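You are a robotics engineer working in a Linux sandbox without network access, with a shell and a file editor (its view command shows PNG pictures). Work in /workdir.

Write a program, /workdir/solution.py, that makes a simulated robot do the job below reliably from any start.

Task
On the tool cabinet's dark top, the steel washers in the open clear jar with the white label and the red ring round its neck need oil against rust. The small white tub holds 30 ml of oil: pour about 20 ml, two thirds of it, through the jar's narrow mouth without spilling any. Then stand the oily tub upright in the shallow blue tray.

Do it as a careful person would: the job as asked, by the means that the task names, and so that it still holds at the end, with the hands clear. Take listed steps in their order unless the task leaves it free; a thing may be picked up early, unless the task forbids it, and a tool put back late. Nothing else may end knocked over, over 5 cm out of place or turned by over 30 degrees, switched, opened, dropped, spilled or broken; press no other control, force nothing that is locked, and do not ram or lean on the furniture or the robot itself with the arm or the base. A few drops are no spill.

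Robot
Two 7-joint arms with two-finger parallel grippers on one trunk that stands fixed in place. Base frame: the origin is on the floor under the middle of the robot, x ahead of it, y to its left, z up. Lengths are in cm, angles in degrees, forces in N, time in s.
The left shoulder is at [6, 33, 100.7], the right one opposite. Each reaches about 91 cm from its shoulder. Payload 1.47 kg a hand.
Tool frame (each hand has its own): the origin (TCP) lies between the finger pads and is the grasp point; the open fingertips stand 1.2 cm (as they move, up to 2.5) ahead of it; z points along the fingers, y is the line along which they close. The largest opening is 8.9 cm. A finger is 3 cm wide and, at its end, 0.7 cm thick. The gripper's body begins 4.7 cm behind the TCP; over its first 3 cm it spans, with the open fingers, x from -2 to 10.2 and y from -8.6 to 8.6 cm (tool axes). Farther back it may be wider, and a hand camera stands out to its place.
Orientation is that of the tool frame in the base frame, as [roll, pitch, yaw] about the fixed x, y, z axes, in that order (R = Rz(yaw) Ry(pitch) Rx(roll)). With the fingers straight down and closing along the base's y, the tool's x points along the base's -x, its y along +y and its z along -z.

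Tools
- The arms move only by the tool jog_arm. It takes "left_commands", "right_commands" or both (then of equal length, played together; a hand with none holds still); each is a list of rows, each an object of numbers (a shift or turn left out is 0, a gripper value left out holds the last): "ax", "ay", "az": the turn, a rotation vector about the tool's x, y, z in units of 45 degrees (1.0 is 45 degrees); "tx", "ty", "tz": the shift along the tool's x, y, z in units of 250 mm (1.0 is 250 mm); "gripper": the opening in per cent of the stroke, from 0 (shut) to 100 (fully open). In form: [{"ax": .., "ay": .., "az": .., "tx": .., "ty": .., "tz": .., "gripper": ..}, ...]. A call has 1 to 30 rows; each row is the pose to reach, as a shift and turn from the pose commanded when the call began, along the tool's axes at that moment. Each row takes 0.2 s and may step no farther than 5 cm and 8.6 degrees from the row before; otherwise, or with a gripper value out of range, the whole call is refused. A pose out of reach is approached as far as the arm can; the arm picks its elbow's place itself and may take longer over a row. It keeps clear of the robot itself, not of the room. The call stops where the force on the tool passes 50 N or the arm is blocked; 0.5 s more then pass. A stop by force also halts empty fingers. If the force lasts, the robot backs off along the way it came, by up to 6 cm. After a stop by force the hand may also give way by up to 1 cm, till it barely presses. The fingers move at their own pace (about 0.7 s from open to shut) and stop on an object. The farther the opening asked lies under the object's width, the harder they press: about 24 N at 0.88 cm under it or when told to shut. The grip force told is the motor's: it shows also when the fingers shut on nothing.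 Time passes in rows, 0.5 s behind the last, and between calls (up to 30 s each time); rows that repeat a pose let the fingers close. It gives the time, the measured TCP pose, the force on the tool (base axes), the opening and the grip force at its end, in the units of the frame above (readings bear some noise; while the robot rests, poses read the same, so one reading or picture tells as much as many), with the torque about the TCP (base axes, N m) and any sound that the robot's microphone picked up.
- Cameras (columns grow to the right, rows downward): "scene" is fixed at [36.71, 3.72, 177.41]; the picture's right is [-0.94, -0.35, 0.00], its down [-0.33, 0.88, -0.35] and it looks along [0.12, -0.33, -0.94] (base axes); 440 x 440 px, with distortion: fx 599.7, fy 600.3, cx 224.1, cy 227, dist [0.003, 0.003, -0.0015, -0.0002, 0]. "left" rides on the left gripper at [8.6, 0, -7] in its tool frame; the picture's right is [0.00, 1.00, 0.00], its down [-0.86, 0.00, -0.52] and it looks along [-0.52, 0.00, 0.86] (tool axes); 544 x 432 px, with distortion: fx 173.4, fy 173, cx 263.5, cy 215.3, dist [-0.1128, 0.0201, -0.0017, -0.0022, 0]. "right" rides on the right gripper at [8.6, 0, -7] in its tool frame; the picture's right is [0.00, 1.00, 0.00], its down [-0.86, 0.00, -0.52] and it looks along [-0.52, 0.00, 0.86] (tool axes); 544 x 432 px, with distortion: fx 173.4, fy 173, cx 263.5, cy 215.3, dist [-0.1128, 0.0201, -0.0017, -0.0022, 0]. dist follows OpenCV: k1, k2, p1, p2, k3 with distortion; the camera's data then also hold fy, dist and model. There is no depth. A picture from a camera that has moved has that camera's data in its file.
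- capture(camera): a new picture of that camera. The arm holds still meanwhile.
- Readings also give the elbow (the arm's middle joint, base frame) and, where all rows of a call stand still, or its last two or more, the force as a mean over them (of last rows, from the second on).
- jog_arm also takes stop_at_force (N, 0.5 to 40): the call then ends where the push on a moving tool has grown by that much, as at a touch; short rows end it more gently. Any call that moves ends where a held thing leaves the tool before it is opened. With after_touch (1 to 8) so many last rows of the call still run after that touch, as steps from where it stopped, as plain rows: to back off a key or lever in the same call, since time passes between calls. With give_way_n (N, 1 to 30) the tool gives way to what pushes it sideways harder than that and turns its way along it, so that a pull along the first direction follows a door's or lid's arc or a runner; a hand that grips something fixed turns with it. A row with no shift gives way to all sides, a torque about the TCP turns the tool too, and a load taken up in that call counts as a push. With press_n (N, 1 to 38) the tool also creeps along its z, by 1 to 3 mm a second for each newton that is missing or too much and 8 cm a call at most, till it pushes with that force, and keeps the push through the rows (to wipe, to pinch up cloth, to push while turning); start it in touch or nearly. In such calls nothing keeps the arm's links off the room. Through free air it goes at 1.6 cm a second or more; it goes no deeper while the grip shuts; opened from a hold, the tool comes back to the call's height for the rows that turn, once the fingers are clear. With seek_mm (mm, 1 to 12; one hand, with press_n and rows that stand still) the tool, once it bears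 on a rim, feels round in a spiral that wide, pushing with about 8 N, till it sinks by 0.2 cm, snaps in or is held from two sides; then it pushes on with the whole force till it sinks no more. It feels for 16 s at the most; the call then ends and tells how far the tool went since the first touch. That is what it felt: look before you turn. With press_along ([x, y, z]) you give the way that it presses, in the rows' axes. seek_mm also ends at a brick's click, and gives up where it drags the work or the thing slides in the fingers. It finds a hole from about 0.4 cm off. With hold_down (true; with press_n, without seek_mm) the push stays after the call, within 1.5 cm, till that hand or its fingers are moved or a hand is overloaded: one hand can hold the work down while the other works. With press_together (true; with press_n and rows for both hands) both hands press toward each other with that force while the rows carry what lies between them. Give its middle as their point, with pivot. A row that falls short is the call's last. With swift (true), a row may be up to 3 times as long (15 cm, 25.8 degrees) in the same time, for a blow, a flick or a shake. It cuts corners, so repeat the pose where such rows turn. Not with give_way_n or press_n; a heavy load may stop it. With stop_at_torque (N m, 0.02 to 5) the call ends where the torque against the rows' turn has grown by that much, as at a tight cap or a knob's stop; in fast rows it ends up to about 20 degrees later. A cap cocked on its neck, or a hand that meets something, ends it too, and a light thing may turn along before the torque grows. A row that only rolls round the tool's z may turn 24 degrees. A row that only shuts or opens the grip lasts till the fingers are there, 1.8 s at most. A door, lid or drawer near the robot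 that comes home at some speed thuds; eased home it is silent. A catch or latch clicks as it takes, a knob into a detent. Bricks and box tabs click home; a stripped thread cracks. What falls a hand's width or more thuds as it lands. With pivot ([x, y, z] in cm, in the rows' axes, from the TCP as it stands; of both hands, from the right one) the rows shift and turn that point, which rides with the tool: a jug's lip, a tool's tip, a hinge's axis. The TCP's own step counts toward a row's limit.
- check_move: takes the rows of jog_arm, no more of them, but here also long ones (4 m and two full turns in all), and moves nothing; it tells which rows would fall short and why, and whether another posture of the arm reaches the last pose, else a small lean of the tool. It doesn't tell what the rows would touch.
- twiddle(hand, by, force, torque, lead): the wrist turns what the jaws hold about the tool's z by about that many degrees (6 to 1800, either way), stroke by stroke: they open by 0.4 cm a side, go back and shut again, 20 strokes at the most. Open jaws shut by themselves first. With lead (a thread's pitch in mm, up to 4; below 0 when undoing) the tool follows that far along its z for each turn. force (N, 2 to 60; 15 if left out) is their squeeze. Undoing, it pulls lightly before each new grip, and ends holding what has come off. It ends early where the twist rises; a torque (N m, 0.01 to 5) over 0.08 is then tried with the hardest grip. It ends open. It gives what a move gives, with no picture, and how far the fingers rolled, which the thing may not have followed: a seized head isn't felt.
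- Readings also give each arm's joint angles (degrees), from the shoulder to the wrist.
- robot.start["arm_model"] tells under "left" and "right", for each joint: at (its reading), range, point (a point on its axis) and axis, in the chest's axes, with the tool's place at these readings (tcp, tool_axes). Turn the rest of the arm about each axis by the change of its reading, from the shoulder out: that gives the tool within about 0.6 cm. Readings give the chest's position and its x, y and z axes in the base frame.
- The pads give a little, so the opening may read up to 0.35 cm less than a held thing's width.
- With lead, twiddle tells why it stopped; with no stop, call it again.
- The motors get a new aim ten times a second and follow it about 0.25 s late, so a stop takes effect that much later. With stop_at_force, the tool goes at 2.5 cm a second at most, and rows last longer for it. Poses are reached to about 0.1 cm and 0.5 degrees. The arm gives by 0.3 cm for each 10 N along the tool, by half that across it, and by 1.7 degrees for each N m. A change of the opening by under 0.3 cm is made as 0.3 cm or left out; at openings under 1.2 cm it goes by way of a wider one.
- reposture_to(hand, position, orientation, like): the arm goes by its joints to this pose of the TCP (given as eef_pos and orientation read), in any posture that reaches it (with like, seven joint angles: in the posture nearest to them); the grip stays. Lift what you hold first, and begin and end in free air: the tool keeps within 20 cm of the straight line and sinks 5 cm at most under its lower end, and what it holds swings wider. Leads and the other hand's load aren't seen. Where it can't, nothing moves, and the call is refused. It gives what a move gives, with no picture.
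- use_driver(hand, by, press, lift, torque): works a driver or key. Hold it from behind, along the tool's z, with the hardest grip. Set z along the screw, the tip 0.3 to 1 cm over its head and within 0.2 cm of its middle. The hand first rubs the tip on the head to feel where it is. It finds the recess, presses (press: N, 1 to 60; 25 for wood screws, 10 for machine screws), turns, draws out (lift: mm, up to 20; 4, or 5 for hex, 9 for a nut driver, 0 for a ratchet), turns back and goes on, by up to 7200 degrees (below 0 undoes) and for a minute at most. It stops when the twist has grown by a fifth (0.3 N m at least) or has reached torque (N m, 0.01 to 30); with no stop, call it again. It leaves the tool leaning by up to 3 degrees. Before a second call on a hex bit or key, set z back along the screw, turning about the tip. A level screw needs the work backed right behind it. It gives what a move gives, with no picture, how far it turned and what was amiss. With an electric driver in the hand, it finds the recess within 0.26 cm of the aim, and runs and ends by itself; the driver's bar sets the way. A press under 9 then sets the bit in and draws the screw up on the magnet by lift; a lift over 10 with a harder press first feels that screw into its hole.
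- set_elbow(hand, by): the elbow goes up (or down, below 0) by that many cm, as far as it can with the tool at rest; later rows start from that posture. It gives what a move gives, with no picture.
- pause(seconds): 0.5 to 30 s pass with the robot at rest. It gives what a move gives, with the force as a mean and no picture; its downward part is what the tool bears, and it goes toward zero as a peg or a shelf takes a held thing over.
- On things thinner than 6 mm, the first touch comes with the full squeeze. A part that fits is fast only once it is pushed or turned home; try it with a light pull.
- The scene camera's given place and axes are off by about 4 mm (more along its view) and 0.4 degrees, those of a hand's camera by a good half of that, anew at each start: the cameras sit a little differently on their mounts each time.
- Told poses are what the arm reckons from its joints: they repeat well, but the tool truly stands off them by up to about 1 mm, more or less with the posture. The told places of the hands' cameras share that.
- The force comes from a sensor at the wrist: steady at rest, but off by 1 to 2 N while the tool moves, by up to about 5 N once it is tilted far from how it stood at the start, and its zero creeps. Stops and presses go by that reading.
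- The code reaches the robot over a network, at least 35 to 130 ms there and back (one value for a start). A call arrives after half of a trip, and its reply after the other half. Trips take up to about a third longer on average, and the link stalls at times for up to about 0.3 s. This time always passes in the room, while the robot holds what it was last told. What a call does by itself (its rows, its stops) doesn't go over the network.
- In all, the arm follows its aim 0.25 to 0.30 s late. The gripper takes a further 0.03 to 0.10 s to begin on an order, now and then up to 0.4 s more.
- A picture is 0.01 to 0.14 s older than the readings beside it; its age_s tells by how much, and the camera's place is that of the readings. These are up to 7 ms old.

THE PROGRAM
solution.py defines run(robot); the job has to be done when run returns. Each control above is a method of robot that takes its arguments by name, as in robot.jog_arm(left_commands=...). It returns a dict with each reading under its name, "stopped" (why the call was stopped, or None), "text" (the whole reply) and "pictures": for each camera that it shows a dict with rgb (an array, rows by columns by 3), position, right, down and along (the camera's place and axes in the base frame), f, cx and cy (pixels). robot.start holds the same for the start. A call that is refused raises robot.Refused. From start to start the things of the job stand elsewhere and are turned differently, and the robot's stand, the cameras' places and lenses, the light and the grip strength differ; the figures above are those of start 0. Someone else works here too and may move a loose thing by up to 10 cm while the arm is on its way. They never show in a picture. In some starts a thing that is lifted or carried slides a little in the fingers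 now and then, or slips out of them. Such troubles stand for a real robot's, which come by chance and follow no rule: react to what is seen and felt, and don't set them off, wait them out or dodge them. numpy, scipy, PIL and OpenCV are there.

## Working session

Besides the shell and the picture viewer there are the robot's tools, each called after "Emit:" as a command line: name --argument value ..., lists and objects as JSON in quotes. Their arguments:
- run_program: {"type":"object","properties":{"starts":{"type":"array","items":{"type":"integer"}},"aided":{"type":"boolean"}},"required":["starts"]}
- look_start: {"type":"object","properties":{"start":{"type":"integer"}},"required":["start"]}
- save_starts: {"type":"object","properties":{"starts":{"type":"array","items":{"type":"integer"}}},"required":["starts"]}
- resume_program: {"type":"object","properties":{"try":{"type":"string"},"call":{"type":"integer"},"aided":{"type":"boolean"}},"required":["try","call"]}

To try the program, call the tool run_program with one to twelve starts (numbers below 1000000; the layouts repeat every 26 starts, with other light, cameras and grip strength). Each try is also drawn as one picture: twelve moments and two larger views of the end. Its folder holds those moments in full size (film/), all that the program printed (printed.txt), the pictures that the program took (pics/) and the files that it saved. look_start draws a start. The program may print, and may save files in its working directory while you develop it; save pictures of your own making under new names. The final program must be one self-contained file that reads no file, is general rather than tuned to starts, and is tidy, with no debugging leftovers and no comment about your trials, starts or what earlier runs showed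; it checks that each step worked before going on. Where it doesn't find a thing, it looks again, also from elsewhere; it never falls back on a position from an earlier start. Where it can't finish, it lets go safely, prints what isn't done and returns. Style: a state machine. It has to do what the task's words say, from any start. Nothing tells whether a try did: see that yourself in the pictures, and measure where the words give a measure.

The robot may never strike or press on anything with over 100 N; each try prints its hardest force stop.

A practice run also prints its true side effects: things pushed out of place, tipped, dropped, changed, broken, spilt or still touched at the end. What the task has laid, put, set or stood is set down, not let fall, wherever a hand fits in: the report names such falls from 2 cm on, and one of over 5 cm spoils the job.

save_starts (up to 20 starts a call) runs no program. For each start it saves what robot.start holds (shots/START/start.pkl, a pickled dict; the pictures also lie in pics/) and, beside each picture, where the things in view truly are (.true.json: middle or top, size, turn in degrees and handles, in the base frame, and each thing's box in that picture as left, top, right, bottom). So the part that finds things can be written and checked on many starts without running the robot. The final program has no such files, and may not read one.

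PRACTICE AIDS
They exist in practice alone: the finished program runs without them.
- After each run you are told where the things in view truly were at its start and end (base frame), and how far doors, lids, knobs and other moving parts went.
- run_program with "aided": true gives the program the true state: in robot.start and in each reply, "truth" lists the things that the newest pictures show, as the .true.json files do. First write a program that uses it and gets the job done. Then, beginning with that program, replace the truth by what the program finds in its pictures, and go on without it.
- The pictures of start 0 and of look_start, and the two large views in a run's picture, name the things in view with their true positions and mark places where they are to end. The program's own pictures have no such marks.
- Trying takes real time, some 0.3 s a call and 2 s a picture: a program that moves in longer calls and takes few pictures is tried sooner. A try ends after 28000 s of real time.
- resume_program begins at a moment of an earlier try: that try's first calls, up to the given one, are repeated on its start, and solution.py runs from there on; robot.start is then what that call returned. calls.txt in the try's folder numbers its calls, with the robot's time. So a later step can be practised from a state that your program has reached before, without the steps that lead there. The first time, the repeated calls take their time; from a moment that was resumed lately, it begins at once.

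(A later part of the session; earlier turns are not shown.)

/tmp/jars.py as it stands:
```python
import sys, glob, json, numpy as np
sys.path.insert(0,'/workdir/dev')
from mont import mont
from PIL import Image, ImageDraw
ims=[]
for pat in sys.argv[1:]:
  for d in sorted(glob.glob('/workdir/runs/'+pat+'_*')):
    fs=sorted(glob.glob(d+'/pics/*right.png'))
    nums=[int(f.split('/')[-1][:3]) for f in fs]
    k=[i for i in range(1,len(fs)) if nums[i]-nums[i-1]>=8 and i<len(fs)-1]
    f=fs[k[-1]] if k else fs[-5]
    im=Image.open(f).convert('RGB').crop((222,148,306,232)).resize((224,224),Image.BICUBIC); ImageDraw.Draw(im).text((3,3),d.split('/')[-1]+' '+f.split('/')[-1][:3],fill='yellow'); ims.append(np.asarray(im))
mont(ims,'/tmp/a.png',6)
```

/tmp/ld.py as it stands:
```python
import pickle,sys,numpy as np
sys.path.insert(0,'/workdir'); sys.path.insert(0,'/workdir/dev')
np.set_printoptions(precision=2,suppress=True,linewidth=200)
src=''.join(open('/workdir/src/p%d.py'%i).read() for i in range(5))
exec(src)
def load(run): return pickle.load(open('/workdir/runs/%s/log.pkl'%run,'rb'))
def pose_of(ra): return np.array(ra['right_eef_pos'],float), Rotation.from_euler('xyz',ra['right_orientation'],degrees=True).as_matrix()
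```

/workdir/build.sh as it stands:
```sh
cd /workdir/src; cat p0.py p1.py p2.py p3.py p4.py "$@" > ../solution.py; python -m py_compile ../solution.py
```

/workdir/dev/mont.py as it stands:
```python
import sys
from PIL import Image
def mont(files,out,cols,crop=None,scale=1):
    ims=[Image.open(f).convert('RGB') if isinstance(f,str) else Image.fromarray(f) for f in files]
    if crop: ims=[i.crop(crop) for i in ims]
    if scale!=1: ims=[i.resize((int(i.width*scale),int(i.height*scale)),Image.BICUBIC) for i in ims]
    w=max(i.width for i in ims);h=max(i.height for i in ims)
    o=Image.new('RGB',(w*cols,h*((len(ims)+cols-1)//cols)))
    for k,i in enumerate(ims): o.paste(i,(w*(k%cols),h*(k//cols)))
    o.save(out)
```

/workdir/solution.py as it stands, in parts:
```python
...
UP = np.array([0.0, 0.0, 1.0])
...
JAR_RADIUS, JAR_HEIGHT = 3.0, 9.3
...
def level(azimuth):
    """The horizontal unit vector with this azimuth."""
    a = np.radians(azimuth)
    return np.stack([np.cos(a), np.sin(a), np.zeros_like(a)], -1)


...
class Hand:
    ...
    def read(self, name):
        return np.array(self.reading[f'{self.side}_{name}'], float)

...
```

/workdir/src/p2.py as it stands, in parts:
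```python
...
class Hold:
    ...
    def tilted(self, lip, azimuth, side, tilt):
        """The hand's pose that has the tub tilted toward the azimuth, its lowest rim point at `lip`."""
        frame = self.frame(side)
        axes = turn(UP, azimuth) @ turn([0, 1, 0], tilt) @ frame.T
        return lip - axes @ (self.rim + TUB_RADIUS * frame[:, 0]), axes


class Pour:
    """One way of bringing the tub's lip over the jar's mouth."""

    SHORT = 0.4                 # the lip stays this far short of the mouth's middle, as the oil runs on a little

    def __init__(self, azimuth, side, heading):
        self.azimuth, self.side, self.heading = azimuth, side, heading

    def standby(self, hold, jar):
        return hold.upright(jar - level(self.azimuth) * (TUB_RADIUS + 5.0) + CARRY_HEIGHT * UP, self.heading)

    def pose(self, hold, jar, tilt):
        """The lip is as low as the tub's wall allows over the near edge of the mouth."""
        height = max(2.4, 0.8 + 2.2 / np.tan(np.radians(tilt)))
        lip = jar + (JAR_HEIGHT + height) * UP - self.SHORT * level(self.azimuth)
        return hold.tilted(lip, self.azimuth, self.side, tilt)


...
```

View /tmp/a.png

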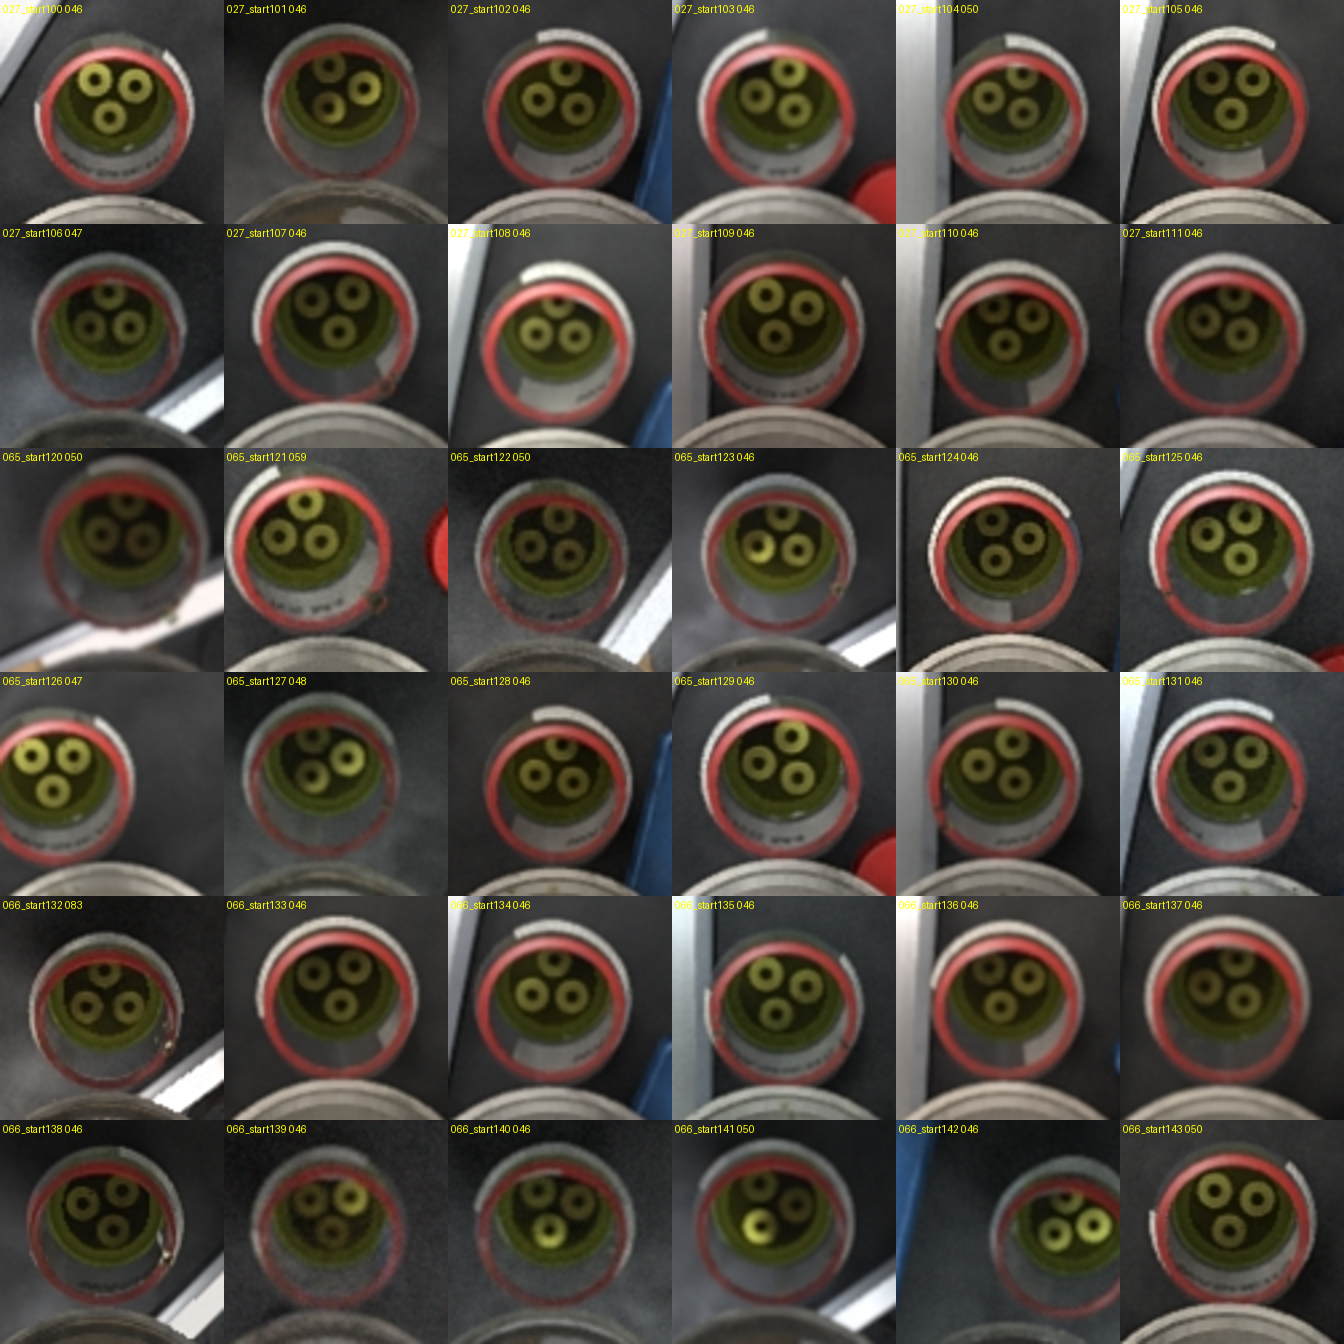

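```bash
cd /workdir; cat /tmp/q5.py; ls runs | cut -c1-3 | uniq -c | tr '\n' ' '; cat src/dev_tail.py
```

```text
exec(open('/tmp/ld.py').read())
import glob,os
rows=[]
for r in sorted(os.path.basename(r) for n in sys.argv[1:] for r in glob.glob('/workdir/runs/%s_*'%n) if os.path.exists(r+'/log.pkl')):
    L=load(r); cp=[e for e in L if e['tag']=='check_pour']
    if not cp: continue
    e=cp[0]; h=Hold(*e['hold']); w=Pour(**{k:e['way'][k] for k in('azimuth','side','heading')})
    rel=[]; J=None
    for q in L:
        for t in q['truth'] or []:
            if t['name']=='washer jar': J=np.r_[t['centre'][:2],TOP]
            if t['name']=='tub' and q['tag'] in('aim','check_pour') and q['cam']=='right':
                p=pose_of(q['ra']); rel.append(p[1].T@(np.array(t['centre'])-p[0]))
    c=np.mean(rel[-2:],0); true=Hold(c+2.25*h.axis,h.axis)
    out=[]
    for tilt in (45,62):
        p=w.pose(h,e['jar'],tilt); rim,ax=true.tub(p); o=np.cross(ax,np.cross(ax,UP)); o/=np.linalg.norm(o)
        d=turn(UP,-w.azimuth)@(rim+3.5*o-J-JAR_HEIGHT*UP); out.append(d)
    jerr=turn(UP,-w.azimuth)@(e['jar']-J)
    rows.append(np.r_[out[0],out[1]])
    print('%-14s'%r,'side %3d'%w.side,out[0],out[1],'jar err',jerr[:2],'rim err',Hold().frame(0).T@(h.rim-true.rim))
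print(np.mean(rows,0),np.std(rows,0))
      1 003       1 004       1 005       1 006       1 007       1 008       1 009       1 010       1 011       1 012       1 013       1 014       1 015       1 016       1 017      12 018       6 019      10 020      12 021       8 022       6 023      12 024      12 025       8 026      12 027       1 028       8 029       1 030       1 031       1 032       1 033       1 034       1 035       1 036       1 037       1 038       1 039       1 040       1 041       1 042       1 043       1 044       1 045       1 046       1 047       1 048       1 049       1 050       1 051       1 052       1 053       1 054       1 055       1 056       1 057       1 058       1 059       1 060       1 061       1 062       1 063       1 064      12 065      12 066 
# ---- dev
import pickle
np.set_printoptions(precision=2, suppress=True, linewidth=200)
class Dev(Job):
    def __init__(self, robot):
        super().__init__(robot); self.log = []; self.tag = ''; self.trace = []
    def view(self, camera):
        import inspect
        r = self.robot.capture(camera=camera)
        names = [f.function for f in inspect.stack()[1:5] if f.function not in ('look', 'note', 'run', '<module>')]
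        self.log.append(dict(cam=camera, pic=r['pictures'][camera], truth=r.get('truth'), ra={k: v for k, v in self.hand.reading.items() if k not in ('pictures', 'arm_model', 'truth')}, tag=self.tag or names[0],
                             hold=self.hold and (self.hold.rim, self.hold.axis), way=self.way and vars(self.way), tub=self.tub, jar=self.jar, tray=self.tray, fill=self.fill, left=self.left))
        if not self.trace or self.trace[-1] != names[0]: self.trace.append(names[0])
        return View(r['pictures'][camera])
    def check_pour(self):
        out = super().check_pour()
        self.trace.append('[%.1f deg: %.1f>%.1f]' % (self.reached, self.fill, self.left))
        return out
    def run(self):
        try: super().run()
        finally:
            pickle.dump(self.log, open('log.pkl', 'wb')); print(' '.join(self.trace))
def run(robot):
    Dev(robot).run()
```

```bash
cd /workdir; python /tmp/q5.py 020 021 024 025 026 2>&1 | cut -c1-130 | tail -32
```

```text
024_start50    side   0 [-0.65  0.02  2.65] [-0.75  0.02  2.12] jar err [-0.05  0.07] rim err [-0.1   0.05  0.4 ]
024_start51    side   0 [-0.55  0.03  2.98] [-0.55  0.03  2.45] jar err [0.07 0.32] rim err [0.15 0.29 0.17]
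024_start52    side   0 [-0.39  0.08  3.35] [-0.29  0.08  2.69] jar err [-0.17  0.19] rim err [ 0.12  0.12 -0.37]
024_start54    side   0 [-0.5   0.05  3.02] [-0.49  0.05  2.44] jar err [-0.02  0.41] rim err [0.07 0.36 0.04]
024_start55    side   0 [-0.46 -0.01  3.23] [-0.39 -0.01  2.64] jar err [0.02 0.02] rim err [ 0.21  0.03 -0.11]
024_start58    side   0 [-0.22  0.03  3.51] [-0.07  0.03  2.89] jar err [0.19 0.32] rim err [ 0.39  0.34 -0.29]
024_start59    side   0 [-0.61  0.02  2.91] [-0.62  0.02  2.37] jar err [ 0.01 -0.08] rim err [ 0.09 -0.1   0.22]
024_start60    side   0 [-0.48  0.05  2.97] [-0.48  0.05  2.43] jar err [0.14 0.35] rim err [0.12 0.29 0.19]
024_start62    side   0 [-0.39  0.01  3.25] [-0.31  0.01  2.69] jar err [0.21 0.11] rim err [ 0.32  0.1  -0.03]
024_start64    side -15 [-0.31 -0.02  3.34] [-0.2  -0.02  2.82] jar err [ 0.42 -0.06] rim err [ 0.45 -0.17 -0.01]
024_start65    side   0 [-0.7   0.06  2.58] [-0.81  0.06  2.08] jar err [-0.03 -0.02] rim err [-0.11 -0.09  0.48]
025_start63    side   0 [-0.23 -0.11  3.46] [-0.11 -0.11  2.77] jar err [-0.1   0.34] rim err [ 0.15  0.45 -0.51]
025_start66    side   0 [-0.55  0.04  2.87] [-0.58  0.04  2.29] jar err [-0.1   0.03] rim err [-0.05 -0.01  0.13]
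025_start67    side  30 [-0.57  0.07  3.03] [-0.55  0.07  2.49] jar err [0.04 0.42] rim err [-0.02  0.39  0.14]
025_start68    side   0 [-0.66 -0.01  2.74] [-0.71 -0.01  2.31] jar err [ 0.28 -0.06] rim err [ 0.19 -0.05  0.57]
025_start69    side   0 [-0.53  0.02  3.03] [-0.52  0.02  2.45] jar err [-0.09  0.01] rim err [ 0.05 -0.01  0.  ]
025_start70    side   0 [-0.68  0.02  2.9 ] [-0.69  0.02  2.45] jar err [ 0.19 -0.04] rim err [ 0.26 -0.06  0.4 ]
025_start71    side   0 [-0.48  0.05  3.12] [-0.44  0.05  2.56] jar err [0.08 0.04] rim err [ 0.2  -0.01  0.03]
025_start72    side   0 [-0.66 -0.02  2.85] [-0.69 -0.02  2.38] jar err [ 0.13 -0.1 ] rim err [ 0.18 -0.08  0.39]
025_start73    side   0 [-0.47 -0.07  3.27] [-0.4  -0.07  2.64] jar err [-0.14  0.04] rim err [ 0.14  0.11 -0.25]
025_start74    side -15 [-0.51 -0.01  3.13] [-0.47 -0.01  2.56] jar err [0.02 0.01] rim err [ 0.18 -0.03 -0.  ]
025_start75    side   0 [-0.26  0.02  3.56] [-0.1   0.02  2.9 ] jar err [ 0.   -0.13] rim err [ 0.3  -0.15 -0.5 ]
025_start79    side   0 [-0.4   0.12  2.97] [-0.41  0.12  2.36] jar err [-0.04  0.16] rim err [-0.05  0.04 -0.01]
026_start80    side   0 [-0.53  0.02  2.94] [-0.53  0.02  2.44] jar err [0.21 0.05] rim err [0.19 0.06 0.28]
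026_start81    side   0 [-0.37 -0.02  3.29] [-0.3  -0.02  2.64] jar err [-0.11 -0.1 ] rim err [ 0.1  -0.08 -0.3 ]
026_start82    side   0 [-0.65  0.03  2.83] [-0.68  0.03  2.36] jar err [0.18 0.26] rim err [0.18 0.23 0.42]
026_start83    side   0 [-0.17  0.03  3.63] [0.01 0.03 2.93] jar err [-0.04  0.04] rim err [ 0.26  0.01 -0.64]
026_start84    side   0 [-0.49  0.01  3.1 ] [-0.45  0.01  2.59] jar err [ 0.24 -0.23] rim err [ 0.3  -0.24  0.16]
026_start85    side   0 [-0.56  0.02  2.9 ] [-0.58  0.02  2.36] jar err [0.04 0.12] rim err [0.06 0.08 0.22]
026_start86    side   0 [-0.6   0.05  2.82] [-0.65  0.05  2.26] jar err [-0.09  0.28] rim err [-0.05  0.23  0.21]
026_start87    side   0 [-0.46 -0.03  3.22] [-0.38 -0.03  2.7 ] jar err [ 0.25 -0.15] rim err [ 0.37 -0.12  0.06]
[-0.49  0.02  3.08 -0.46  0.02  2.52] [0.14 0.04 0.26 0.21 0.04 0.21]
```

```bash
cd /workdir; python - <<'EOF'
s=open('src/p2.py').read()
a="""    SHORT = 0.4                 # the lip stays this far short of the mouth's middle, as the oil runs on a little

"""
assert a in s
s=s.replace(a,"")
a='''        """The lip is as low as the tub's wall allows over the near edge of the mouth."""
        height = max(2.4, 0.8 + 2.2 / np.tan(np.radians(tilt)))
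        lip = jar + (JAR_HEIGHT + height) * UP - self.SHORT * level(self.azimuth)
        return hold.tilted(lip, self.azimuth, self.side, tilt)
'''
assert a in s
s=s.replace(a,'''        """The lip is over the mouth's middle, as low as the tub's wall allows over the mouth's near edge."""
        height = max(2.4, 0.8 + 2.2 / np.tan(np.radians(tilt)))
        return hold.tilted(jar + (JAR_HEIGHT + height) * UP, self.azimuth, self.side, tilt)
''')
open('src/p2.py','w').write(s)
EOF
sh build.sh; grep -n SHORT solution.py; diff /tmp/final_065.py solution.py
```

```text
332,333d331
<     SHORT = 0.4                 # the lip stays this far short of the mouth's middle, as the oil runs on a little
< 
341c339
<         """The lip is as low as the tub's wall allows over the near edge of the mouth."""
---
>         """The lip is over the mouth's middle, as low as the tub's wall allows over the mouth's near edge."""
343,344c341
<         lip = jar + (JAR_HEIGHT + height) * UP - self.SHORT * level(self.azimuth)
<         return hold.tilted(lip, self.azimuth, self.side, tilt)
---
>         return hold.tilted(jar + (JAR_HEIGHT + height) * UP, self.azimuth, self.side, tilt)
```

Emit:
run_program --starts '[144,145,146,147,148,149,150,151,156,157,158,164]'

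```text
start 144: the program ran to its end; ended at 98 s after 54 calls; force stops 0; side effects: none; picture: runs/067_start144/film.png
truly, at the start (base frame, cm): tub middle [59.5, -37.5, 87.2], turned 27.0 degrees; washer jar middle [54.1, -5.8, 89.6], turned -88.0 degrees; parts tray middle [72.0, -7.1, 85.9], turned -78.0 degrees; washer middle [53.1, -5.3, 85.5], turned -88.0 degrees; washer middle [54.1, -7.0, 85.5], turned -88.0 degrees; washer middle [55.1, -5.2, 85.5], turned -88.0 degrees; jar lid middle [61.0, 2.0, 85.7], turned -90.0 degrees; spray bottle trigger middle [75.8, -27.4, 107.5], turned to -0.0 degrees (shut 0.0, open 20.0)
truly, at the end (base frame, cm): tub middle [71.7, -7.0, 87.6], turned 70.0 degrees; washer jar middle [54.1, -5.8, 89.6], turned -88.0 degrees; parts tray middle [72.0, -7.1, 85.9], turned -78.0 degrees; bench power supply plug middle [92.5, -7.0, 103.0], turned -90.0 degrees; spray bottle trigger middle [75.8, -27.4, 107.5], turned to -0.0 degrees (shut 0.0, open 20.0); supply amps knob middle [73.8, 8.9, 91.0], turned to -45.0 degrees (shut -45.0, open 45.0); jar lid middle [61.0, 2.0, 85.7], turned -90.0 degrees; bench power supply cord middle [89.8, -4.0, 89.4]; bench power supply middle [81.9, 12.0, 92.3], turned -90.0 degrees; sponge middle [84.0, -18.8, 86.6]; supply volts knob middle [73.8, 15.1, 91.0], turned to -45.0 degrees (shut -45.0, open 45.0); spray bottle middle [77.0, -30.9, 98.5], turned -70.0 degrees; supply power switch middle [74.7, 16.8, 87.5], turned to -14.0 degrees (shut -14.0, open 14.0); top tool cabinet drawer middle [58.8, -10.0, 75.3], slid to 0.0 (shut 0.0, open 37.5); second tool cabinet drawer middle [58.8, -10.0, 64.4], slid to 0.0 (shut 0.0, open 37.5)
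truly, parts that move: spray bottle trigger turns from 0 (shut) to 20 (open) degrees: -0 at the start, -0 to -0 on the way, -0 at the end; top tool cabinet drawer slides from 0 (shut) to 375 (open) mm: 0 at the start, 0 to 0 on the way, 0 at the end; supply amps knob turns from -45 (shut) to 45 (open) degrees: -45 at the start, -45 to -45 on the way, -45 at the end; supply volts knob turns from -45 (shut) to 45 (open) degrees: -45 at the start, -45 to -45 on the way, -45 at the end; supply power switch turns from -14 (shut) to 14 (open) degrees: -14 at the start, -14 to -14 on the way, -14 at the end; second tool cabinet drawer slides from 0 (shut) to 375 (open) mm: 0 at the start, 0 to 0 on the way, 0 at the end; third tool cabinet drawer slides from 0 (shut) to 375 (open) mm: 0 at the start, 0 to 0 on the way, 0 at the end
Done: about 20 ml of 30 ml are poured into the jar.
Done: the tub stands in the tray.

start 145: the program ran to its end; ended at 96 s after 55 calls; force stops 0; side effects: none; picture: runs/067_start145/film.png
truly, at the start (base frame, cm): tub middle [55.8, -21.9, 87.2], turned 1.0 degrees; washer jar middle [59.6, 11.1, 89.6], turned 119.0 degrees; parts tray middle [78.1, -5.6, 85.9], turned -115.0 degrees; washer middle [59.0, 12.1, 85.5], turned 120.0 degrees; washer middle [59.0, 10.1, 85.5], turned 120.0 degrees; washer middle [60.7, 11.1, 85.5], turned 120.0 degrees
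truly, at the end (base frame, cm): tub middle [78.0, -5.8, 87.6], turned 37.0 degrees; washer jar middle [59.6, 11.1, 89.6], turned 119.0 degrees; parts tray middle [78.1, -5.6, 85.9], turned -115.0 degrees; bench power supply plug middle [97.5, -7.0, 103.0], turned -90.0 degrees; supply amps knob middle [78.8, 8.9, 91.0], turned to -45.0 degrees (shut -45.0, open 45.0); bench power supply cord middle [94.8, -4.0, 89.4]; bench power supply middle [86.9, 12.0, 92.3], turned -90.0 degrees; jar lid middle [66.0, 2.0, 85.7], turned -90.0 degrees; spray bottle trigger middle [84.3, -30.5, 107.5], turned to -0.0 degrees (shut 0.0, open 20.0); supply volts knob middle [78.8, 15.1, 91.0], turned to -45.0 degrees (shut -45.0, open 45.0); sponge middle [92.6, -22.0, 86.6]; supply power switch middle [79.7, 16.8, 87.5], turned to -14.0 degrees (shut -14.0, open 14.0); spray bottle middle [85.5, -34.0, 98.5], turned -70.0 degrees; top tool cabinet drawer middle [63.8, -10.0, 75.3], slid to 0.0 (shut 0.0, open 37.5); second tool cabinet drawer middle [63.8, -10.0, 64.4], slid to 0.0 (shut 0.0, open 37.5)
truly, parts that move: spray bottle trigger turns from 0 (shut) to 20 (open) degrees: -0 at the start, -0 to -0 on the way, -0 at the end; top tool cabinet drawer slides from 0 (shut) to 375 (open) mm: 0 at the start, 0 to 0 on the way, 0 at the end; supply amps knob turns from -45 (shut) to 45 (open) degrees: -45 at the start, -45 to -45 on the way, -45 at the end; supply volts knob turns from -45 (shut) to 45 (open) degrees: -45 at the start, -45 to -45 on the way, -45 at the end; supply power switch turns from -14 (shut) to 14 (open) degrees: -14 at the start, -14 to -14 on the way, -14 at the end; second tool cabinet drawer slides from 0 (shut) to 375 (open) mm: 0 at the start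, 0 to 0 on the way, 0 at the end; third tool cabinet drawer slides from 0 (shut) to 375 (open) mm: 0 at the start, 0 to 0 on the way, 0 at the end; alcohol pot lid turns from 0 (shut) to 120 (open) degrees: -0 at the start, -0 to -0 on the way, -0 at the end
Done: about 20 ml of 29 ml are poured into the jar.
Done: the tub stands in the tray.

start 146: the program ran to its end; ended at 91 s after 54 calls; force stops 0; side effects: none; picture: runs/067_start146/film.png
truly, at the start (base frame, cm): tub middle [50.6, -21.4, 87.2], turned -81.0 degrees; washer jar middle [50.1, 9.6, 89.6], turned -35.0 degrees; parts tray middle [64.1, -16.0, 85.9], turned -90.0 degrees; spray bottle trigger middle [68.9, -30.5, 107.5], turned to -0.0 degrees (shut 0.0, open 20.0)
truly, at the end (base frame, cm): tub middle [64.4, -16.0, 87.6], turned -127.0 degrees; washer jar middle [50.1, 9.6, 89.6], turned -35.0 degrees; parts tray middle [64.1, -16.0, 85.9], turned -90.0 degrees; spray bottle trigger middle [68.9, -30.5, 107.5], turned to -0.0 degrees (shut 0.0, open 20.0); spray bottle middle [70.1, -34.0, 98.5], turned -70.0 degrees; sponge middle [77.1, -22.0, 86.6]; jar lid middle [61.0, 2.0, 85.7], turned -90.0 degrees; bench power supply plug middle [92.5, -7.0, 103.0], turned -90.0 degrees; supply amps knob middle [73.8, 8.9, 91.0], turned to -45.0 degrees (shut -45.0, open 45.0); top tool cabinet drawer middle [58.8, -10.0, 75.3], slid to 0.0 (shut 0.0, open 37.5); bench power supply cord middle [89.8, -4.0, 89.4]; supply volts knob middle [73.8, 15.1, 91.0], turned to -45.0 degrees (shut -45.0, open 45.0); bench power supply middle [81.9, 12.0, 92.3], turned -90.0 degrees; supply power switch middle [74.7, 16.8, 87.5], turned to -14.0 degrees (shut -14.0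, open 14.0); second tool cabinet drawer middle [58.8, -10.0, 64.4], slid to 0.0 (shut 0.0, open 37.5)
truly, parts that move: spray bottle trigger turns from 0 (shut) to 20 (open) degrees: -0 at the start, -0 to -0 on the way, -0 at the end; top tool cabinet drawer slides from 0 (shut) to 375 (open) mm: 0 at the start, 0 to 0 on the way, 0 at the end; supply amps knob turns from -45 (shut) to 45 (open) degrees: -45 at the start, -45 to -45 on the way, -45 at the end; supply volts knob turns from -45 (shut) to 45 (open) degrees: -45 at the start, -45 to -45 on the way, -45 at the end; supply power switch turns from -14 (shut) to 14 (open) degrees: -14 at the start, -14 to -14 on the way, -14 at the end; second tool cabinet drawer slides from 0 (shut) to 375 (open) mm: 0 at the start, 0 to 0 on the way, 0 at the end; third tool cabinet drawer slides from 0 (shut) to 375 (open) mm: 0 at the start, 0 to 0 on the way, 0 at the end; alcohol pot lid turns from 0 (shut) to 120 (open) degrees: -0 at the start, -0 to -0 on the way, -0 at the end
Done: about 19 ml of 29 ml are poured into the jar.
Done: the tub stands in the tray.

start 147: the program ran to its end; ended at 94 s after 55 calls; force stops 0; side effects: none; picture: runs/067_start147/film.png
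truly, at the start (base frame, cm): tub middle [57.9, -43.1, 87.2], turned 132.0 degrees; washer jar middle [52.6, -5.7, 89.6], turned -13.0 degrees; parts tray middle [77.3, -11.3, 85.9], turned -78.0 degrees; washer middle [51.8, -6.5, 85.5], turned -13.0 degrees; washer middle [52.3, -4.6, 85.5], turned -13.0 degrees; washer middle [53.7, -6.0, 85.5], turned -13.0 degrees; spray bottle trigger middle [72.2, -35.5, 107.5], turned to -0.0 degrees (shut 0.0, open 20.0)
truly, at the end (base frame, cm): tub middle [77.3, -11.5, 87.6], turned -173.0 degrees; washer jar middle [52.6, -5.7, 89.6], turned -13.0 degrees; parts tray middle [77.3, -11.3, 85.9], turned -78.0 degrees; bench power supply plug middle [92.5, -12.0, 103.0], turned -90.0 degrees; bench power supply cord middle [89.8, -9.0, 89.4]; supply amps knob middle [73.8, 3.9, 91.0], turned to -45.0 degrees (shut -45.0, open 45.0); bench power supply middle [81.9, 7.0, 92.3], turned -90.0 degrees; spray bottle trigger middle [72.2, -35.5, 107.5], turned to -0.0 degrees (shut 0.0, open 20.0); sponge middle [80.4, -27.0, 86.6]; supply volts knob middle [73.8, 10.1, 91.0], turned to -45.0 degrees (shut -45.0, open 45.0); jar lid middle [61.0, -3.0, 85.7], turned -90.0 degrees; spray bottle middle [73.4, -39.0, 98.5], turned -70.0 degrees; top tool cabinet drawer middle [58.8, -15.0, 75.3], slid to 0.0 (shut 0.0, open 37.5)
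truly, parts that move: spray bottle trigger turns from 0 (shut) to 20 (open) degrees: -0 at the start, -0 to -0 on the way, -0 at the end; top tool cabinet drawer slides from 0 (shut) to 375 (open) mm: 0 at the start, 0 to 0 on the way, 0 at the end; supply amps knob turns from -45 (shut) to 45 (open) degrees: -45 at the start, -45 to -45 on the way, -45 at the end; supply volts knob turns from -45 (shut) to 45 (open) degrees: -45 at the start, -45 to -45 on the way, -45 at the end; supply power switch turns from -14 (shut) to 14 (open) degrees: -14 at the start, -14 to -14 on the way, -14 at the end; second tool cabinet drawer slides from 0 (shut) to 375 (open) mm: 0 at the start, 0 to 0 on the way, 0 at the end; third tool cabinet drawer slides from 0 (shut) to 375 (open) mm: 0 at the start, 0 to 0 on the way, 0 at the end
Done: about 18 ml of 30 ml are poured into the jar.
Done: the tub stands in the tray.

start 148: the program ran to its end; ended at 89 s after 54 calls; force stops 0; side effects: none; picture: runs/067_start148/film.png
truly, at the start (base frame, cm): tub middle [63.7, -23.0, 87.2], turned -77.0 degrees; washer jar middle [61.8, -9.3, 89.6], turned 168.0 degrees; parts tray middle [86.4, -8.2, 85.9], turned -16.0 degrees
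truly, at the end (base frame, cm): tub middle [86.7, -8.2, 87.6], turned -51.0 degrees; washer jar middle [61.8, -9.3, 89.6], turned 168.0 degrees; parts tray middle [86.4, -8.2, 85.9], turned -16.0 degrees; bench power supply plug middle [102.5, -7.0, 103.0], turned -90.0 degrees; bench power supply cord middle [99.8, -4.0, 89.4]; supply amps knob middle [83.8, 8.9, 91.0], turned to -45.0 degrees (shut -45.0, open 45.0); bench power supply middle [91.9, 12.0, 92.3], turned -90.0 degrees; spray bottle trigger middle [85.8, -33.2, 107.5], turned to -0.0 degrees (shut 0.0, open 20.0); sponge middle [94.0, -24.9, 86.6]; jar lid middle [71.0, 2.0, 85.7], turned -90.0 degrees; supply volts knob middle [83.8, 15.1, 91.0], turned to -45.0 degrees (shut -45.0, open 45.0); spray bottle middle [87.0, -36.7, 98.5], turned -70.0 degrees; top tool cabinet drawer middle [68.8, -10.0, 75.3], slid to 0.0 (shut 0.0, open 37.5)
truly, parts that move: spray bottle trigger turns from 0 (shut) to 20 (open) degrees: -0 at the start, -0 to -0 on the way, -0 at the end; top tool cabinet drawer slides from 0 (shut) to 375 (open) mm: 0 at the start, 0 to 0 on the way, 0 at the end; supply amps knob turns from -45 (shut) to 45 (open) degrees: -45 at the start, -45 to -45 on the way, -45 at the end; supply volts knob turns from -45 (shut) to 45 (open) degrees: -45 at the start, -45 to -45 on the way, -45 at the end; second tool cabinet drawer slides from 0 (shut) to 375 (open) mm: 0 at the start, 0 to 0 on the way, 0 at the end; third tool cabinet drawer slides from 0 (shut) to 375 (open) mm: 0 at the start, 0 to 0 on the way, 0 at the end; supply power switch turns from -14 (shut) to 14 (open) degrees: -14 at the start, -14 to -14 on the way, -14 at the end
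Done: about 20 ml of 29 ml are poured into the jar.
Done: the tub stands in the tray.

start 149: the program ran to its end; ended at 88 s after 54 calls; force stops 0; side effects: none; picture: runs/067_start149/film.png
truly, at the start (base frame, cm): tub middle [59.9, -29.5, 87.2], turned -151.0 degrees; washer jar middle [58.1, -5.6, 89.6], turned 81.0 degrees; parts tray middle [71.7, -11.7, 85.9], turned -91.0 degrees; washer middle [57.0, -6.0, 85.5], turned 81.0 degrees; washer middle [58.3, -4.5, 85.5], turned 81.0 degrees; washer middle [59.0, -6.3, 85.5], turned 81.0 degrees; jar lid middle [66.0, 2.0, 85.7], turned -90.0 degrees
truly, at the end (base frame, cm): tub middle [71.9, -11.9, 87.6], turned -100.0 degrees; washer jar middle [58.1, -5.6, 89.6], turned 81.0 degrees; parts tray middle [71.7, -11.7, 85.9], turned -91.0 degrees; spray bottle trigger middle [73.9, -30.5, 107.5], turned to -0.0 degrees (shut 0.0, open 20.0); sponge middle [82.1, -22.0, 86.6]; jar lid middle [66.0, 2.0, 85.7], turned -90.0 degrees; spray bottle middle [75.1, -34.0, 98.5], turned -70.0 degrees; bench power supply plug middle [97.5, -7.0, 103.0], turned -90.0 degrees; supply amps knob middle [78.8, 8.9, 91.0], turned to -45.0 degrees (shut -45.0, open 45.0); bench power supply cord middle [94.8, -4.0, 89.4]; top tool cabinet drawer middle [63.8, -10.0, 75.3], slid to 0.0 (shut 0.0, open 37.5); bench power supply middle [86.9, 12.0, 92.3], turned -90.0 degrees; supply volts knob middle [78.8, 15.1, 91.0], turned to -45.0 degrees (shut -45.0, open 45.0); supply power switch middle [79.7, 16.8, 87.5], turned to -14.0 degrees (shut -14.0, open 14.0); second tool cabinet drawer middle [63.8, -10.0, 64.4], slid to 0.0 (shut 0.0, open 37.5)
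truly, parts that move: spray bottle trigger turns from 0 (shut) to 20 (open) degrees: -0 at the start, -0 to -0 on the way, -0 at the end; top tool cabinet drawer slides from 0 (shut) to 375 (open) mm: 0 at the start, 0 to 0 on the way, 0 at the end; supply amps knob turns from -45 (shut) to 45 (open) degrees: -45 at the start, -45 to -45 on the way, -45 at the end; supply volts knob turns from -45 (shut) to 45 (open) degrees: -45 at the start, -45 to -45 on the way, -45 at the end; supply power switch turns from -14 (shut) to 14 (open) degrees: -14 at the start, -14 to -14 on the way, -14 at the end; second tool cabinet drawer slides from 0 (shut) to 375 (open) mm: 0 at the start, 0 to 0 on the way, 0 at the end; third tool cabinet drawer slides from 0 (shut) to 375 (open) mm: 0 at the start, 0 to 0 on the way, 0 at the end
Done: about 20 ml of 30 ml are poured into the jar.
Done: the tub stands in the tray.

start 150: the program ran to its end; ended at 101 s after 58 calls; force stops 0; side effects: none; picture: runs/067_start150/film.png
truly, at the start (base frame, cm): tub middle [61.1, -39.7, 87.2], turned -47.0 degrees; washer jar middle [57.1, -19.8, 89.6], turned -112.0 degrees; parts tray middle [69.1, -21.0, 85.9], turned -90.0 degrees; spray bottle trigger middle [73.9, -35.5, 107.5], turned to -0.0 degrees (shut 0.0, open 20.0); washer middle [56.4, -18.9, 85.5], turned -112.0 degrees; jar lid middle [66.0, -3.0, 85.7], turned -90.0 degrees; spray bottle middle [75.1, -39.0, 98.5], turned -70.0 degrees; washer middle [56.7, -20.9, 85.5], turned -112.0 degrees; washer middle [58.2, -19.6, 85.5], turned -112.0 degrees
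truly, at the end (base frame, cm): tub middle [69.3, -18.0, 87.6], turned -116.0 degrees; washer jar middle [57.1, -19.8, 89.6], turned -112.0 degrees; parts tray middle [69.1, -21.0, 85.9], turned -90.0 degrees; spray bottle trigger middle [73.9, -35.5, 107.5], turned to -0.0 degrees (shut 0.0, open 20.0); spray bottle middle [75.1, -39.0, 98.5], turned -70.0 degrees; sponge middle [82.1, -27.0, 86.6]; jar lid middle [66.0, -3.0, 85.7], turned -90.0 degrees; bench power supply plug middle [97.5, -12.0, 103.0], turned -90.0 degrees; supply amps knob middle [78.8, 3.9, 91.0], turned to -45.0 degrees (shut -45.0, open 45.0); top tool cabinet drawer middle [63.8, -15.0, 75.3], slid to 0.0 (shut 0.0, open 37.5); bench power supply cord middle [94.8, -9.0, 89.4]; supply volts knob middle [78.8, 10.1, 91.0], turned to -45.0 degrees (shut -45.0, open 45.0); bench power supply middle [86.9, 7.0, 92.3], turned -90.0 degrees; supply power switch middle [79.7, 11.8, 87.5], turned to -14.0 degrees (shut -14.0, open 14.0); second tool cabinet drawer middle [63.8, -15.0, 64.4], slid to 0.0 (shut 0.0, open 37.5)
truly, parts that move: spray bottle trigger turns from 0 (shut) to 20 (open) degrees: -0 at the start, -0 to -0 on the way, -0 at the end; top tool cabinet drawer slides from 0 (shut) to 375 (open) mm: 0 at the start, 0 to 0 on the way, 0 at the end; supply amps knob turns from -45 (shut) to 45 (open) degrees: -45 at the start, -45 to -45 on the way, -45 at the end; supply volts knob turns from -45 (shut) to 45 (open) degrees: -45 at the start, -45 to -45 on the way, -45 at the end; supply power switch turns from -14 (shut) to 14 (open) degrees: -14 at the start, -14 to -14 on the way, -14 at the end; second tool cabinet drawer slides from 0 (shut) to 375 (open) mm: 0 at the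 start, 0 to 0 on the way, 0 at the end; third tool cabinet drawer slides from 0 (shut) to 375 (open) mm: 0 at the start, 0 to 0 on the way, 0 at the end
Done: about 19 ml of 29 ml are poured into the jar.
Done: the tub stands in the tray.

start 151: the program ran to its end; ended at 88 s after 54 calls; force stops 0; side effects: none; picture: runs/067_start151/film.png
truly, at the start (base frame, cm): tub middle [56.5, -13.1, 87.2], turned -88.0 degrees; washer jar middle [57.0, 2.1, 89.6], turned -162.0 degrees; parts tray middle [63.4, -31.0, 85.9], turned 167.0 degrees; washer middle [55.9, 1.7, 85.5], turned -162.0 degrees; washer middle [57.2, 3.2, 85.5], turned -162.0 degrees; washer middle [57.9, 1.3, 85.5], turned -162.0 degrees
truly, at the end (base frame, cm): tub middle [63.3, -31.2, 87.6], turned -27.0 degrees; washer jar middle [57.0, 2.1, 89.6], turned -162.0 degrees; parts tray middle [63.4, -31.0, 85.9], turned 167.0 degrees; spray bottle trigger middle [85.3, -35.5, 107.5], turned to -0.0 degrees (shut 0.0, open 20.0); spray bottle middle [86.5, -39.0, 98.5], turned -70.0 degrees; jar lid middle [66.0, -3.0, 85.7], turned -90.0 degrees; top tool cabinet drawer middle [63.8, -15.0, 75.3], slid to 0.0 (shut 0.0, open 37.5); sponge middle [93.7, -27.0, 86.7]; bench power supply plug middle [97.5, -12.0, 103.0], turned -90.0 degrees; supply amps knob middle [78.8, 3.9, 91.0], turned to -45.0 degrees (shut -45.0, open 45.0); bench power supply cord middle [94.8, -9.0, 89.4]; second tool cabinet drawer middle [63.8, -15.0, 64.4], slid to 0.0 (shut 0.0, open 37.5)
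truly, parts that move: spray bottle trigger turns from 0 (shut) to 20 (open) degrees: -0 at the start, -0 to -0 on the way, -0 at the end; top tool cabinet drawer slides from 0 (shut) to 375 (open) mm: 0 at the start, 0 to 0 on the way, 0 at the end; supply amps knob turns from -45 (shut) to 45 (open) degrees: -45 at the start, -45 to -45 on the way, -45 at the end; supply volts knob turns from -45 (shut) to 45 (open) degrees: -45 at the start, -45 to -45 on the way, -45 at the end; supply power switch turns from -14 (shut) to 14 (open) degrees: -14 at the start, -14 to -14 on the way, -14 at the end; second tool cabinet drawer slides from 0 (shut) to 375 (open) mm: 0 at the start, 0 to 0 on the way, 0 at the end; third tool cabinet drawer slides from 0 (shut) to 375 (open) mm: 0 at the start, 0 to 0 on the way, 0 at the end
Done: about 20 ml of 29 ml are poured into the jar.
Done: the tub stands in the tray.

start 156: the program ran to its end; ended at 94 s after 55 calls; force stops 0; side effects: none; picture: runs/067_start156/film.png
truly, at the start (base frame, cm): tub middle [57.0, -33.5, 87.2], turned 166.0 degrees; washer jar middle [49.9, -22.6, 89.6], turned 68.0 degrees; parts tray middle [62.0, -11.3, 85.9], turned -82.0 degrees; jar lid middle [61.0, 2.0, 85.7], turned -90.0 degrees; washer middle [48.8, -22.8, 85.5], turned 68.0 degrees; spray bottle trigger middle [69.5, -30.5, 107.5], turned to -0.0 degrees (shut 0.0, open 20.0); washer middle [50.6, -23.5, 85.5], turned 68.0 degrees; supply amps knob middle [73.8, 8.9, 91.0], turned to -45.0 degrees (shut -45.0, open 45.0)
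truly, at the end (base frame, cm): tub middle [62.7, -11.0, 87.6], turned -156.0 degrees; washer jar middle [49.9, -22.6, 89.6], turned 68.0 degrees; parts tray middle [62.0, -11.3, 85.9], turned -82.0 degrees; spray bottle trigger middle [69.5, -30.5, 107.5], turned to -0.0 degrees (shut 0.0, open 20.0); jar lid middle [61.0, 2.0, 85.7], turned -90.0 degrees; sponge middle [77.7, -22.0, 86.6]; supply amps knob middle [73.8, 8.9, 91.0], turned to -45.0 degrees (shut -45.0, open 45.0); spray bottle middle [70.7, -34.0, 98.5], turned -70.0 degrees; bench power supply plug middle [92.5, -7.0, 103.0], turned -90.0 degrees; top tool cabinet drawer middle [58.8, -10.0, 75.3], slid to 0.0 (shut 0.0, open 37.5); supply volts knob middle [73.8, 15.1, 91.0], turned to -45.0 degrees (shut -45.0, open 45.0); bench power supply cord middle [89.8, -4.0, 89.4]; bench power supply middle [81.9, 12.0, 92.3], turned -90.0 degrees; supply power switch middle [74.7, 16.8, 87.5], turned to -14.0 degrees (shut -14.0, open 14.0); second tool cabinet drawer middle [58.8, -10.0, 64.4], slid to 0.0 (shut 0.0, open 37.5)
truly, parts that move: spray bottle trigger turns from 0 (shut) to 20 (open) degrees: -0 at the start, -0 to -0 on the way, -0 at the end; supply amps knob turns from -45 (shut) to 45 (open) degrees: -45 at the start, -45 to -45 on the way, -45 at the end; top tool cabinet drawer slides from 0 (shut) to 375 (open) mm: 0 at the start, 0 to 0 on the way, 0 at the end; supply volts knob turns from -45 (shut) to 45 (open) degrees: -45 at the start, -45 to -45 on the way, -45 at the end; supply power switch turns from -14 (shut) to 14 (open) degrees: -14 at the start, -14 to -14 on the way, -14 at the end; second tool cabinet drawer slides from 0 (shut) to 375 (open) mm: 0 at the start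, 0 to 0 on the way, 0 at the end; third tool cabinet drawer slides from 0 (shut) to 375 (open) mm: 0 at the start, 0 to 0 on the way, 0 at the end
Done: about 18 ml of 29 ml are poured into the jar.
Done: the tub stands in the tray.

start 157: the program ran to its end; ended at 94 s after 58 calls; force stops 0; side effects: none; picture: runs/067_start157/film.png
truly, at the start (base frame, cm): tub middle [62.9, -37.1, 87.2], turned 133.0 degrees; washer jar middle [55.8, -9.3, 89.6], turned -77.0 degrees; parts tray middle [69.1, -21.0, 85.9], turned -90.0 degrees; spray bottle trigger middle [73.9, -35.5, 107.5], turned to -0.0 degrees (shut 0.0, open 20.0)
truly, at the end (base frame, cm): tub middle [69.2, -21.6, 87.6], turned 141.0 degrees; washer jar middle [55.8, -9.3, 89.6], turned -77.0 degrees; parts tray middle [69.1, -21.0, 85.9], turned -90.0 degrees; spray bottle trigger middle [73.9, -35.5, 107.5], turned to -0.0 degrees (shut 0.0, open 20.0); spray bottle middle [75.1, -39.0, 98.5], turned -70.0 degrees; sponge middle [82.1, -27.0, 86.6]; jar lid middle [66.0, -3.0, 85.7], turned -90.0 degrees; bench power supply plug middle [97.5, -12.0, 103.0], turned -90.0 degrees; supply amps knob middle [78.8, 3.9, 91.0], turned to -45.0 degrees (shut -45.0, open 45.0); top tool cabinet drawer middle [63.8, -15.0, 75.3], slid to 0.0 (shut 0.0, open 37.5); bench power supply cord middle [94.8, -9.0, 89.4]; supply volts knob middle [78.8, 10.1, 91.0], turned to -45.0 degrees (shut -45.0, open 45.0); bench power supply middle [86.9, 7.0, 92.3], turned -90.0 degrees; supply power switch middle [79.7, 11.8, 87.5], turned to -14.0 degrees (shut -14.0, open 14.0); second tool cabinet drawer middle [63.8, -15.0, 64.4], slid to 0.0 (shut 0.0, open 37.5)
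truly, parts that move: spray bottle trigger turns from 0 (shut) to 20 (open) degrees: -0 at the start, -0 to -0 on the way, -0 at the end; top tool cabinet drawer slides from 0 (shut) to 375 (open) mm: 0 at the start, 0 to 0 on the way, 0 at the end; supply amps knob turns from -45 (shut) to 45 (open) degrees: -45 at the start, -45 to -45 on the way, -45 at the end; supply volts knob turns from -45 (shut) to 45 (open) degrees: -45 at the start, -45 to -45 on the way, -45 at the end; supply power switch turns from -14 (shut) to 14 (open) degrees: -14 at the start, -14 to -14 on the way, -14 at the end; second tool cabinet drawer slides from 0 (shut) to 375 (open) mm: 0 at the start, 0 to 0 on the way, 0 at the end; third tool cabinet drawer slides from 0 (shut) to 375 (open) mm: 0 at the start, 0 to 0 on the way, 0 at the end
Done: about 20 ml of 29 ml are poured into the jar.
Done: the tub stands in the tray.

start 158: the program ran to its end; ended at 144 s after 82 calls; force stops 0; side effects: none; picture: runs/067_start158/film.png
truly, at the start (base frame, cm): tub middle [67.0, -36.1, 87.2], turned 8.0 degrees; washer jar middle [57.0, -2.3, 89.6], turned 83.0 degrees; parts tray middle [76.5, -15.1, 85.9], turned -23.0 degrees; washer middle [55.9, -2.7, 85.5], turned 83.0 degrees; washer middle [57.1, -1.2, 85.5], turned 83.0 degrees
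truly, at the end (base frame, cm): tub middle [78.1, -16.1, 87.6], turned 12.0 degrees; washer jar middle [57.0, -2.3, 89.6], turned 83.0 degrees; parts tray middle [76.5, -15.1, 85.9], turned -23.0 degrees; spray bottle trigger middle [84.1, -30.5, 107.5], turned to -0.0 degrees (shut 0.0, open 20.0); bench power supply plug middle [97.5, -7.0, 103.0], turned -90.0 degrees; spray bottle middle [85.3, -34.0, 98.5], turned -70.0 degrees; sponge middle [92.4, -22.0, 86.6]; bench power supply cord middle [94.8, -4.0, 89.4]; supply amps knob middle [78.8, 8.9, 91.0], turned to -45.0 degrees (shut -45.0, open 45.0); jar lid middle [66.0, 2.0, 85.7], turned -90.0 degrees; bench power supply middle [86.9, 12.0, 92.3], turned -90.0 degrees; top tool cabinet drawer middle [63.8, -10.0, 75.3], slid to 0.0 (shut 0.0, open 37.5); supply volts knob middle [78.8, 15.1, 91.0], turned to -45.0 degrees (shut -45.0, open 45.0); supply power switch middle [79.7, 16.8, 87.5], turned to -14.0 degrees (shut -14.0, open 14.0); second tool cabinet drawer middle [63.8, -10.0, 64.4], slid to 0.0 (shut 0.0, open 37.5)
truly, parts that move: spray bottle trigger turns from 0 (shut) to 20 (open) degrees: -0 at the start, -0 to -0 on the way, -0 at the end; top tool cabinet drawer slides from 0 (shut) to 375 (open) mm: 0 at the start, 0 to 0 on the way, 0 at the end; supply amps knob turns from -45 (shut) to 45 (open) degrees: -45 at the start, -45 to -45 on the way, -45 at the end; supply volts knob turns from -45 (shut) to 45 (open) degrees: -45 at the start, -45 to -45 on the way, -45 at the end; supply power switch turns from -14 (shut) to 14 (open) degrees: -14 at the start, -14 to -14 on the way, -14 at the end; second tool cabinet drawer slides from 0 (shut) to 375 (open) mm: 0 at the start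, 0 to 0 on the way, 0 at the end; third tool cabinet drawer slides from 0 (shut) to 375 (open) mm: 0 at the start, 0 to 0 on the way, 0 at the end
The oil left in the tub does not show; it is reckoned from the tilt.
Done: about 21 ml of 31 ml are poured into the jar.
Done: the tub stands in the tray.

start 164: the program ran to its end; ended at 92 s after 54 calls; force stops 0; side effects: none; picture: runs/067_start164/film.png
truly, at the start (base frame, cm): tub middle [52.3, -29.3, 87.2], turned 16.0 degrees; washer jar middle [52.6, -3.4, 89.6], turned -90.0 degrees; parts tray middle [65.8, -16.9, 85.9], turned -98.0 degrees; washer middle [51.6, -2.8, 85.5], turned -90.0 degrees; spray bottle trigger middle [69.0, -30.5, 107.5], turned to -0.0 degrees (shut 0.0, open 20.0); washer middle [53.6, -2.8, 85.5], turned -90.0 degrees; jar lid middle [61.0, 2.0, 85.7], turned -90.0 degrees; spray bottle middle [70.2, -34.0, 98.5], turned -70.0 degrees
truly, at the end (base frame, cm): tub middle [66.0, -16.9, 87.6], turned -30.0 degrees; washer jar middle [52.6, -3.4, 89.6], turned -90.0 degrees; parts tray middle [65.8, -16.9, 85.9], turned -98.0 degrees; spray bottle trigger middle [69.0, -30.5, 107.5], turned to -0.0 degrees (shut 0.0, open 20.0); spray bottle middle [70.2, -34.0, 98.5], turned -70.0 degrees; sponge middle [77.2, -22.0, 86.6]; bench power supply plug middle [92.5, -7.0, 103.0], turned -90.0 degrees; jar lid middle [61.0, 2.0, 85.7], turned -90.0 degrees; supply amps knob middle [73.8, 8.9, 91.0], turned to -45.0 degrees (shut -45.0, open 45.0); bench power supply cord middle [89.8, -4.0, 89.4]; top tool cabinet drawer middle [58.8, -10.0, 75.3], slid to 0.0 (shut 0.0, open 37.5); bench power supply middle [81.9, 12.0, 92.3], turned -90.0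 degrees; supply volts knob middle [73.8, 15.1, 91.0], turned to -45.0 degrees (shut -45.0, open 45.0); supply power switch middle [74.7, 16.8, 87.5], turned to -14.0 degrees (shut -14.0, open 14.0); second tool cabinet drawer middle [58.8, -10.0, 64.4], slid to 0.0 (shut 0.0, open 37.5)
truly, parts that move: spray bottle trigger turns from 0 (shut) to 20 (open) degrees: -0 at the start, -0 to -0 on the way, -0 at the end; top tool cabinet drawer slides from 0 (shut) to 375 (open) mm: 0 at the start, 0 to 0 on the way, 0 at the end; supply amps knob turns from -45 (shut) to 45 (open) degrees: -45 at the start, -45 to -45 on the way, -45 at the end; supply volts knob turns from -45 (shut) to 45 (open) degrees: -45 at the start, -45 to -45 on the way, -45 at the end; supply power switch turns from -14 (shut) to 14 (open) degrees: -14 at the start, -14 to -14 on the way, -14 at the end; second tool cabinet drawer slides from 0 (shut) to 375 (open) mm: 0 at the start, 0 to 0 on the way, 0 at the end; third tool cabinet drawer slides from 0 (shut) to 375 (open) mm: 0 at the start, 0 to 0 on the way, 0 at the end
Done: about 18 ml of 30 ml are poured into the jar.
Done: the tub stands in the tray.
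```

```bash
cd /workdir/runs; cp ../solution.py /tmp/final_067.py; python /tmp/jars.py 067; cp /tmp/a.png /tmp/b.png; python - <<'EOF'
import sys, glob, numpy as np
sys.path.insert(0,'/workdir/dev')
from mont import mont
from PIL import Image, ImageDraw
fs=sorted(glob.glob('067_start158/pics/*right.png'))[6:-2]
ims=[]
for f in fs:
    a=np.asarray(Image.open(f).convert('RGB').crop((184,150,344,330)).resize((224,252),Image.BICUBIC),float)
    im=Image.fromarray((255*(a/255)**0.7).astype('uint8')); ImageDraw.Draw(im).text((3,3),f.split('/')[-1],fill='yellow'); ims.append(np.asarray(im))
mont(ims,'/tmp/c.png',6)
b,c=Image.open('/tmp/b.png'),Image.open('/tmp/c.png')
o=Image.new('RGB',(1344,b.height+c.height)); o.paste(b,(0,0)); o.paste(c,(0,b.height)); o.save('/tmp/a.png')
EOF
```

```text
(no output)
```

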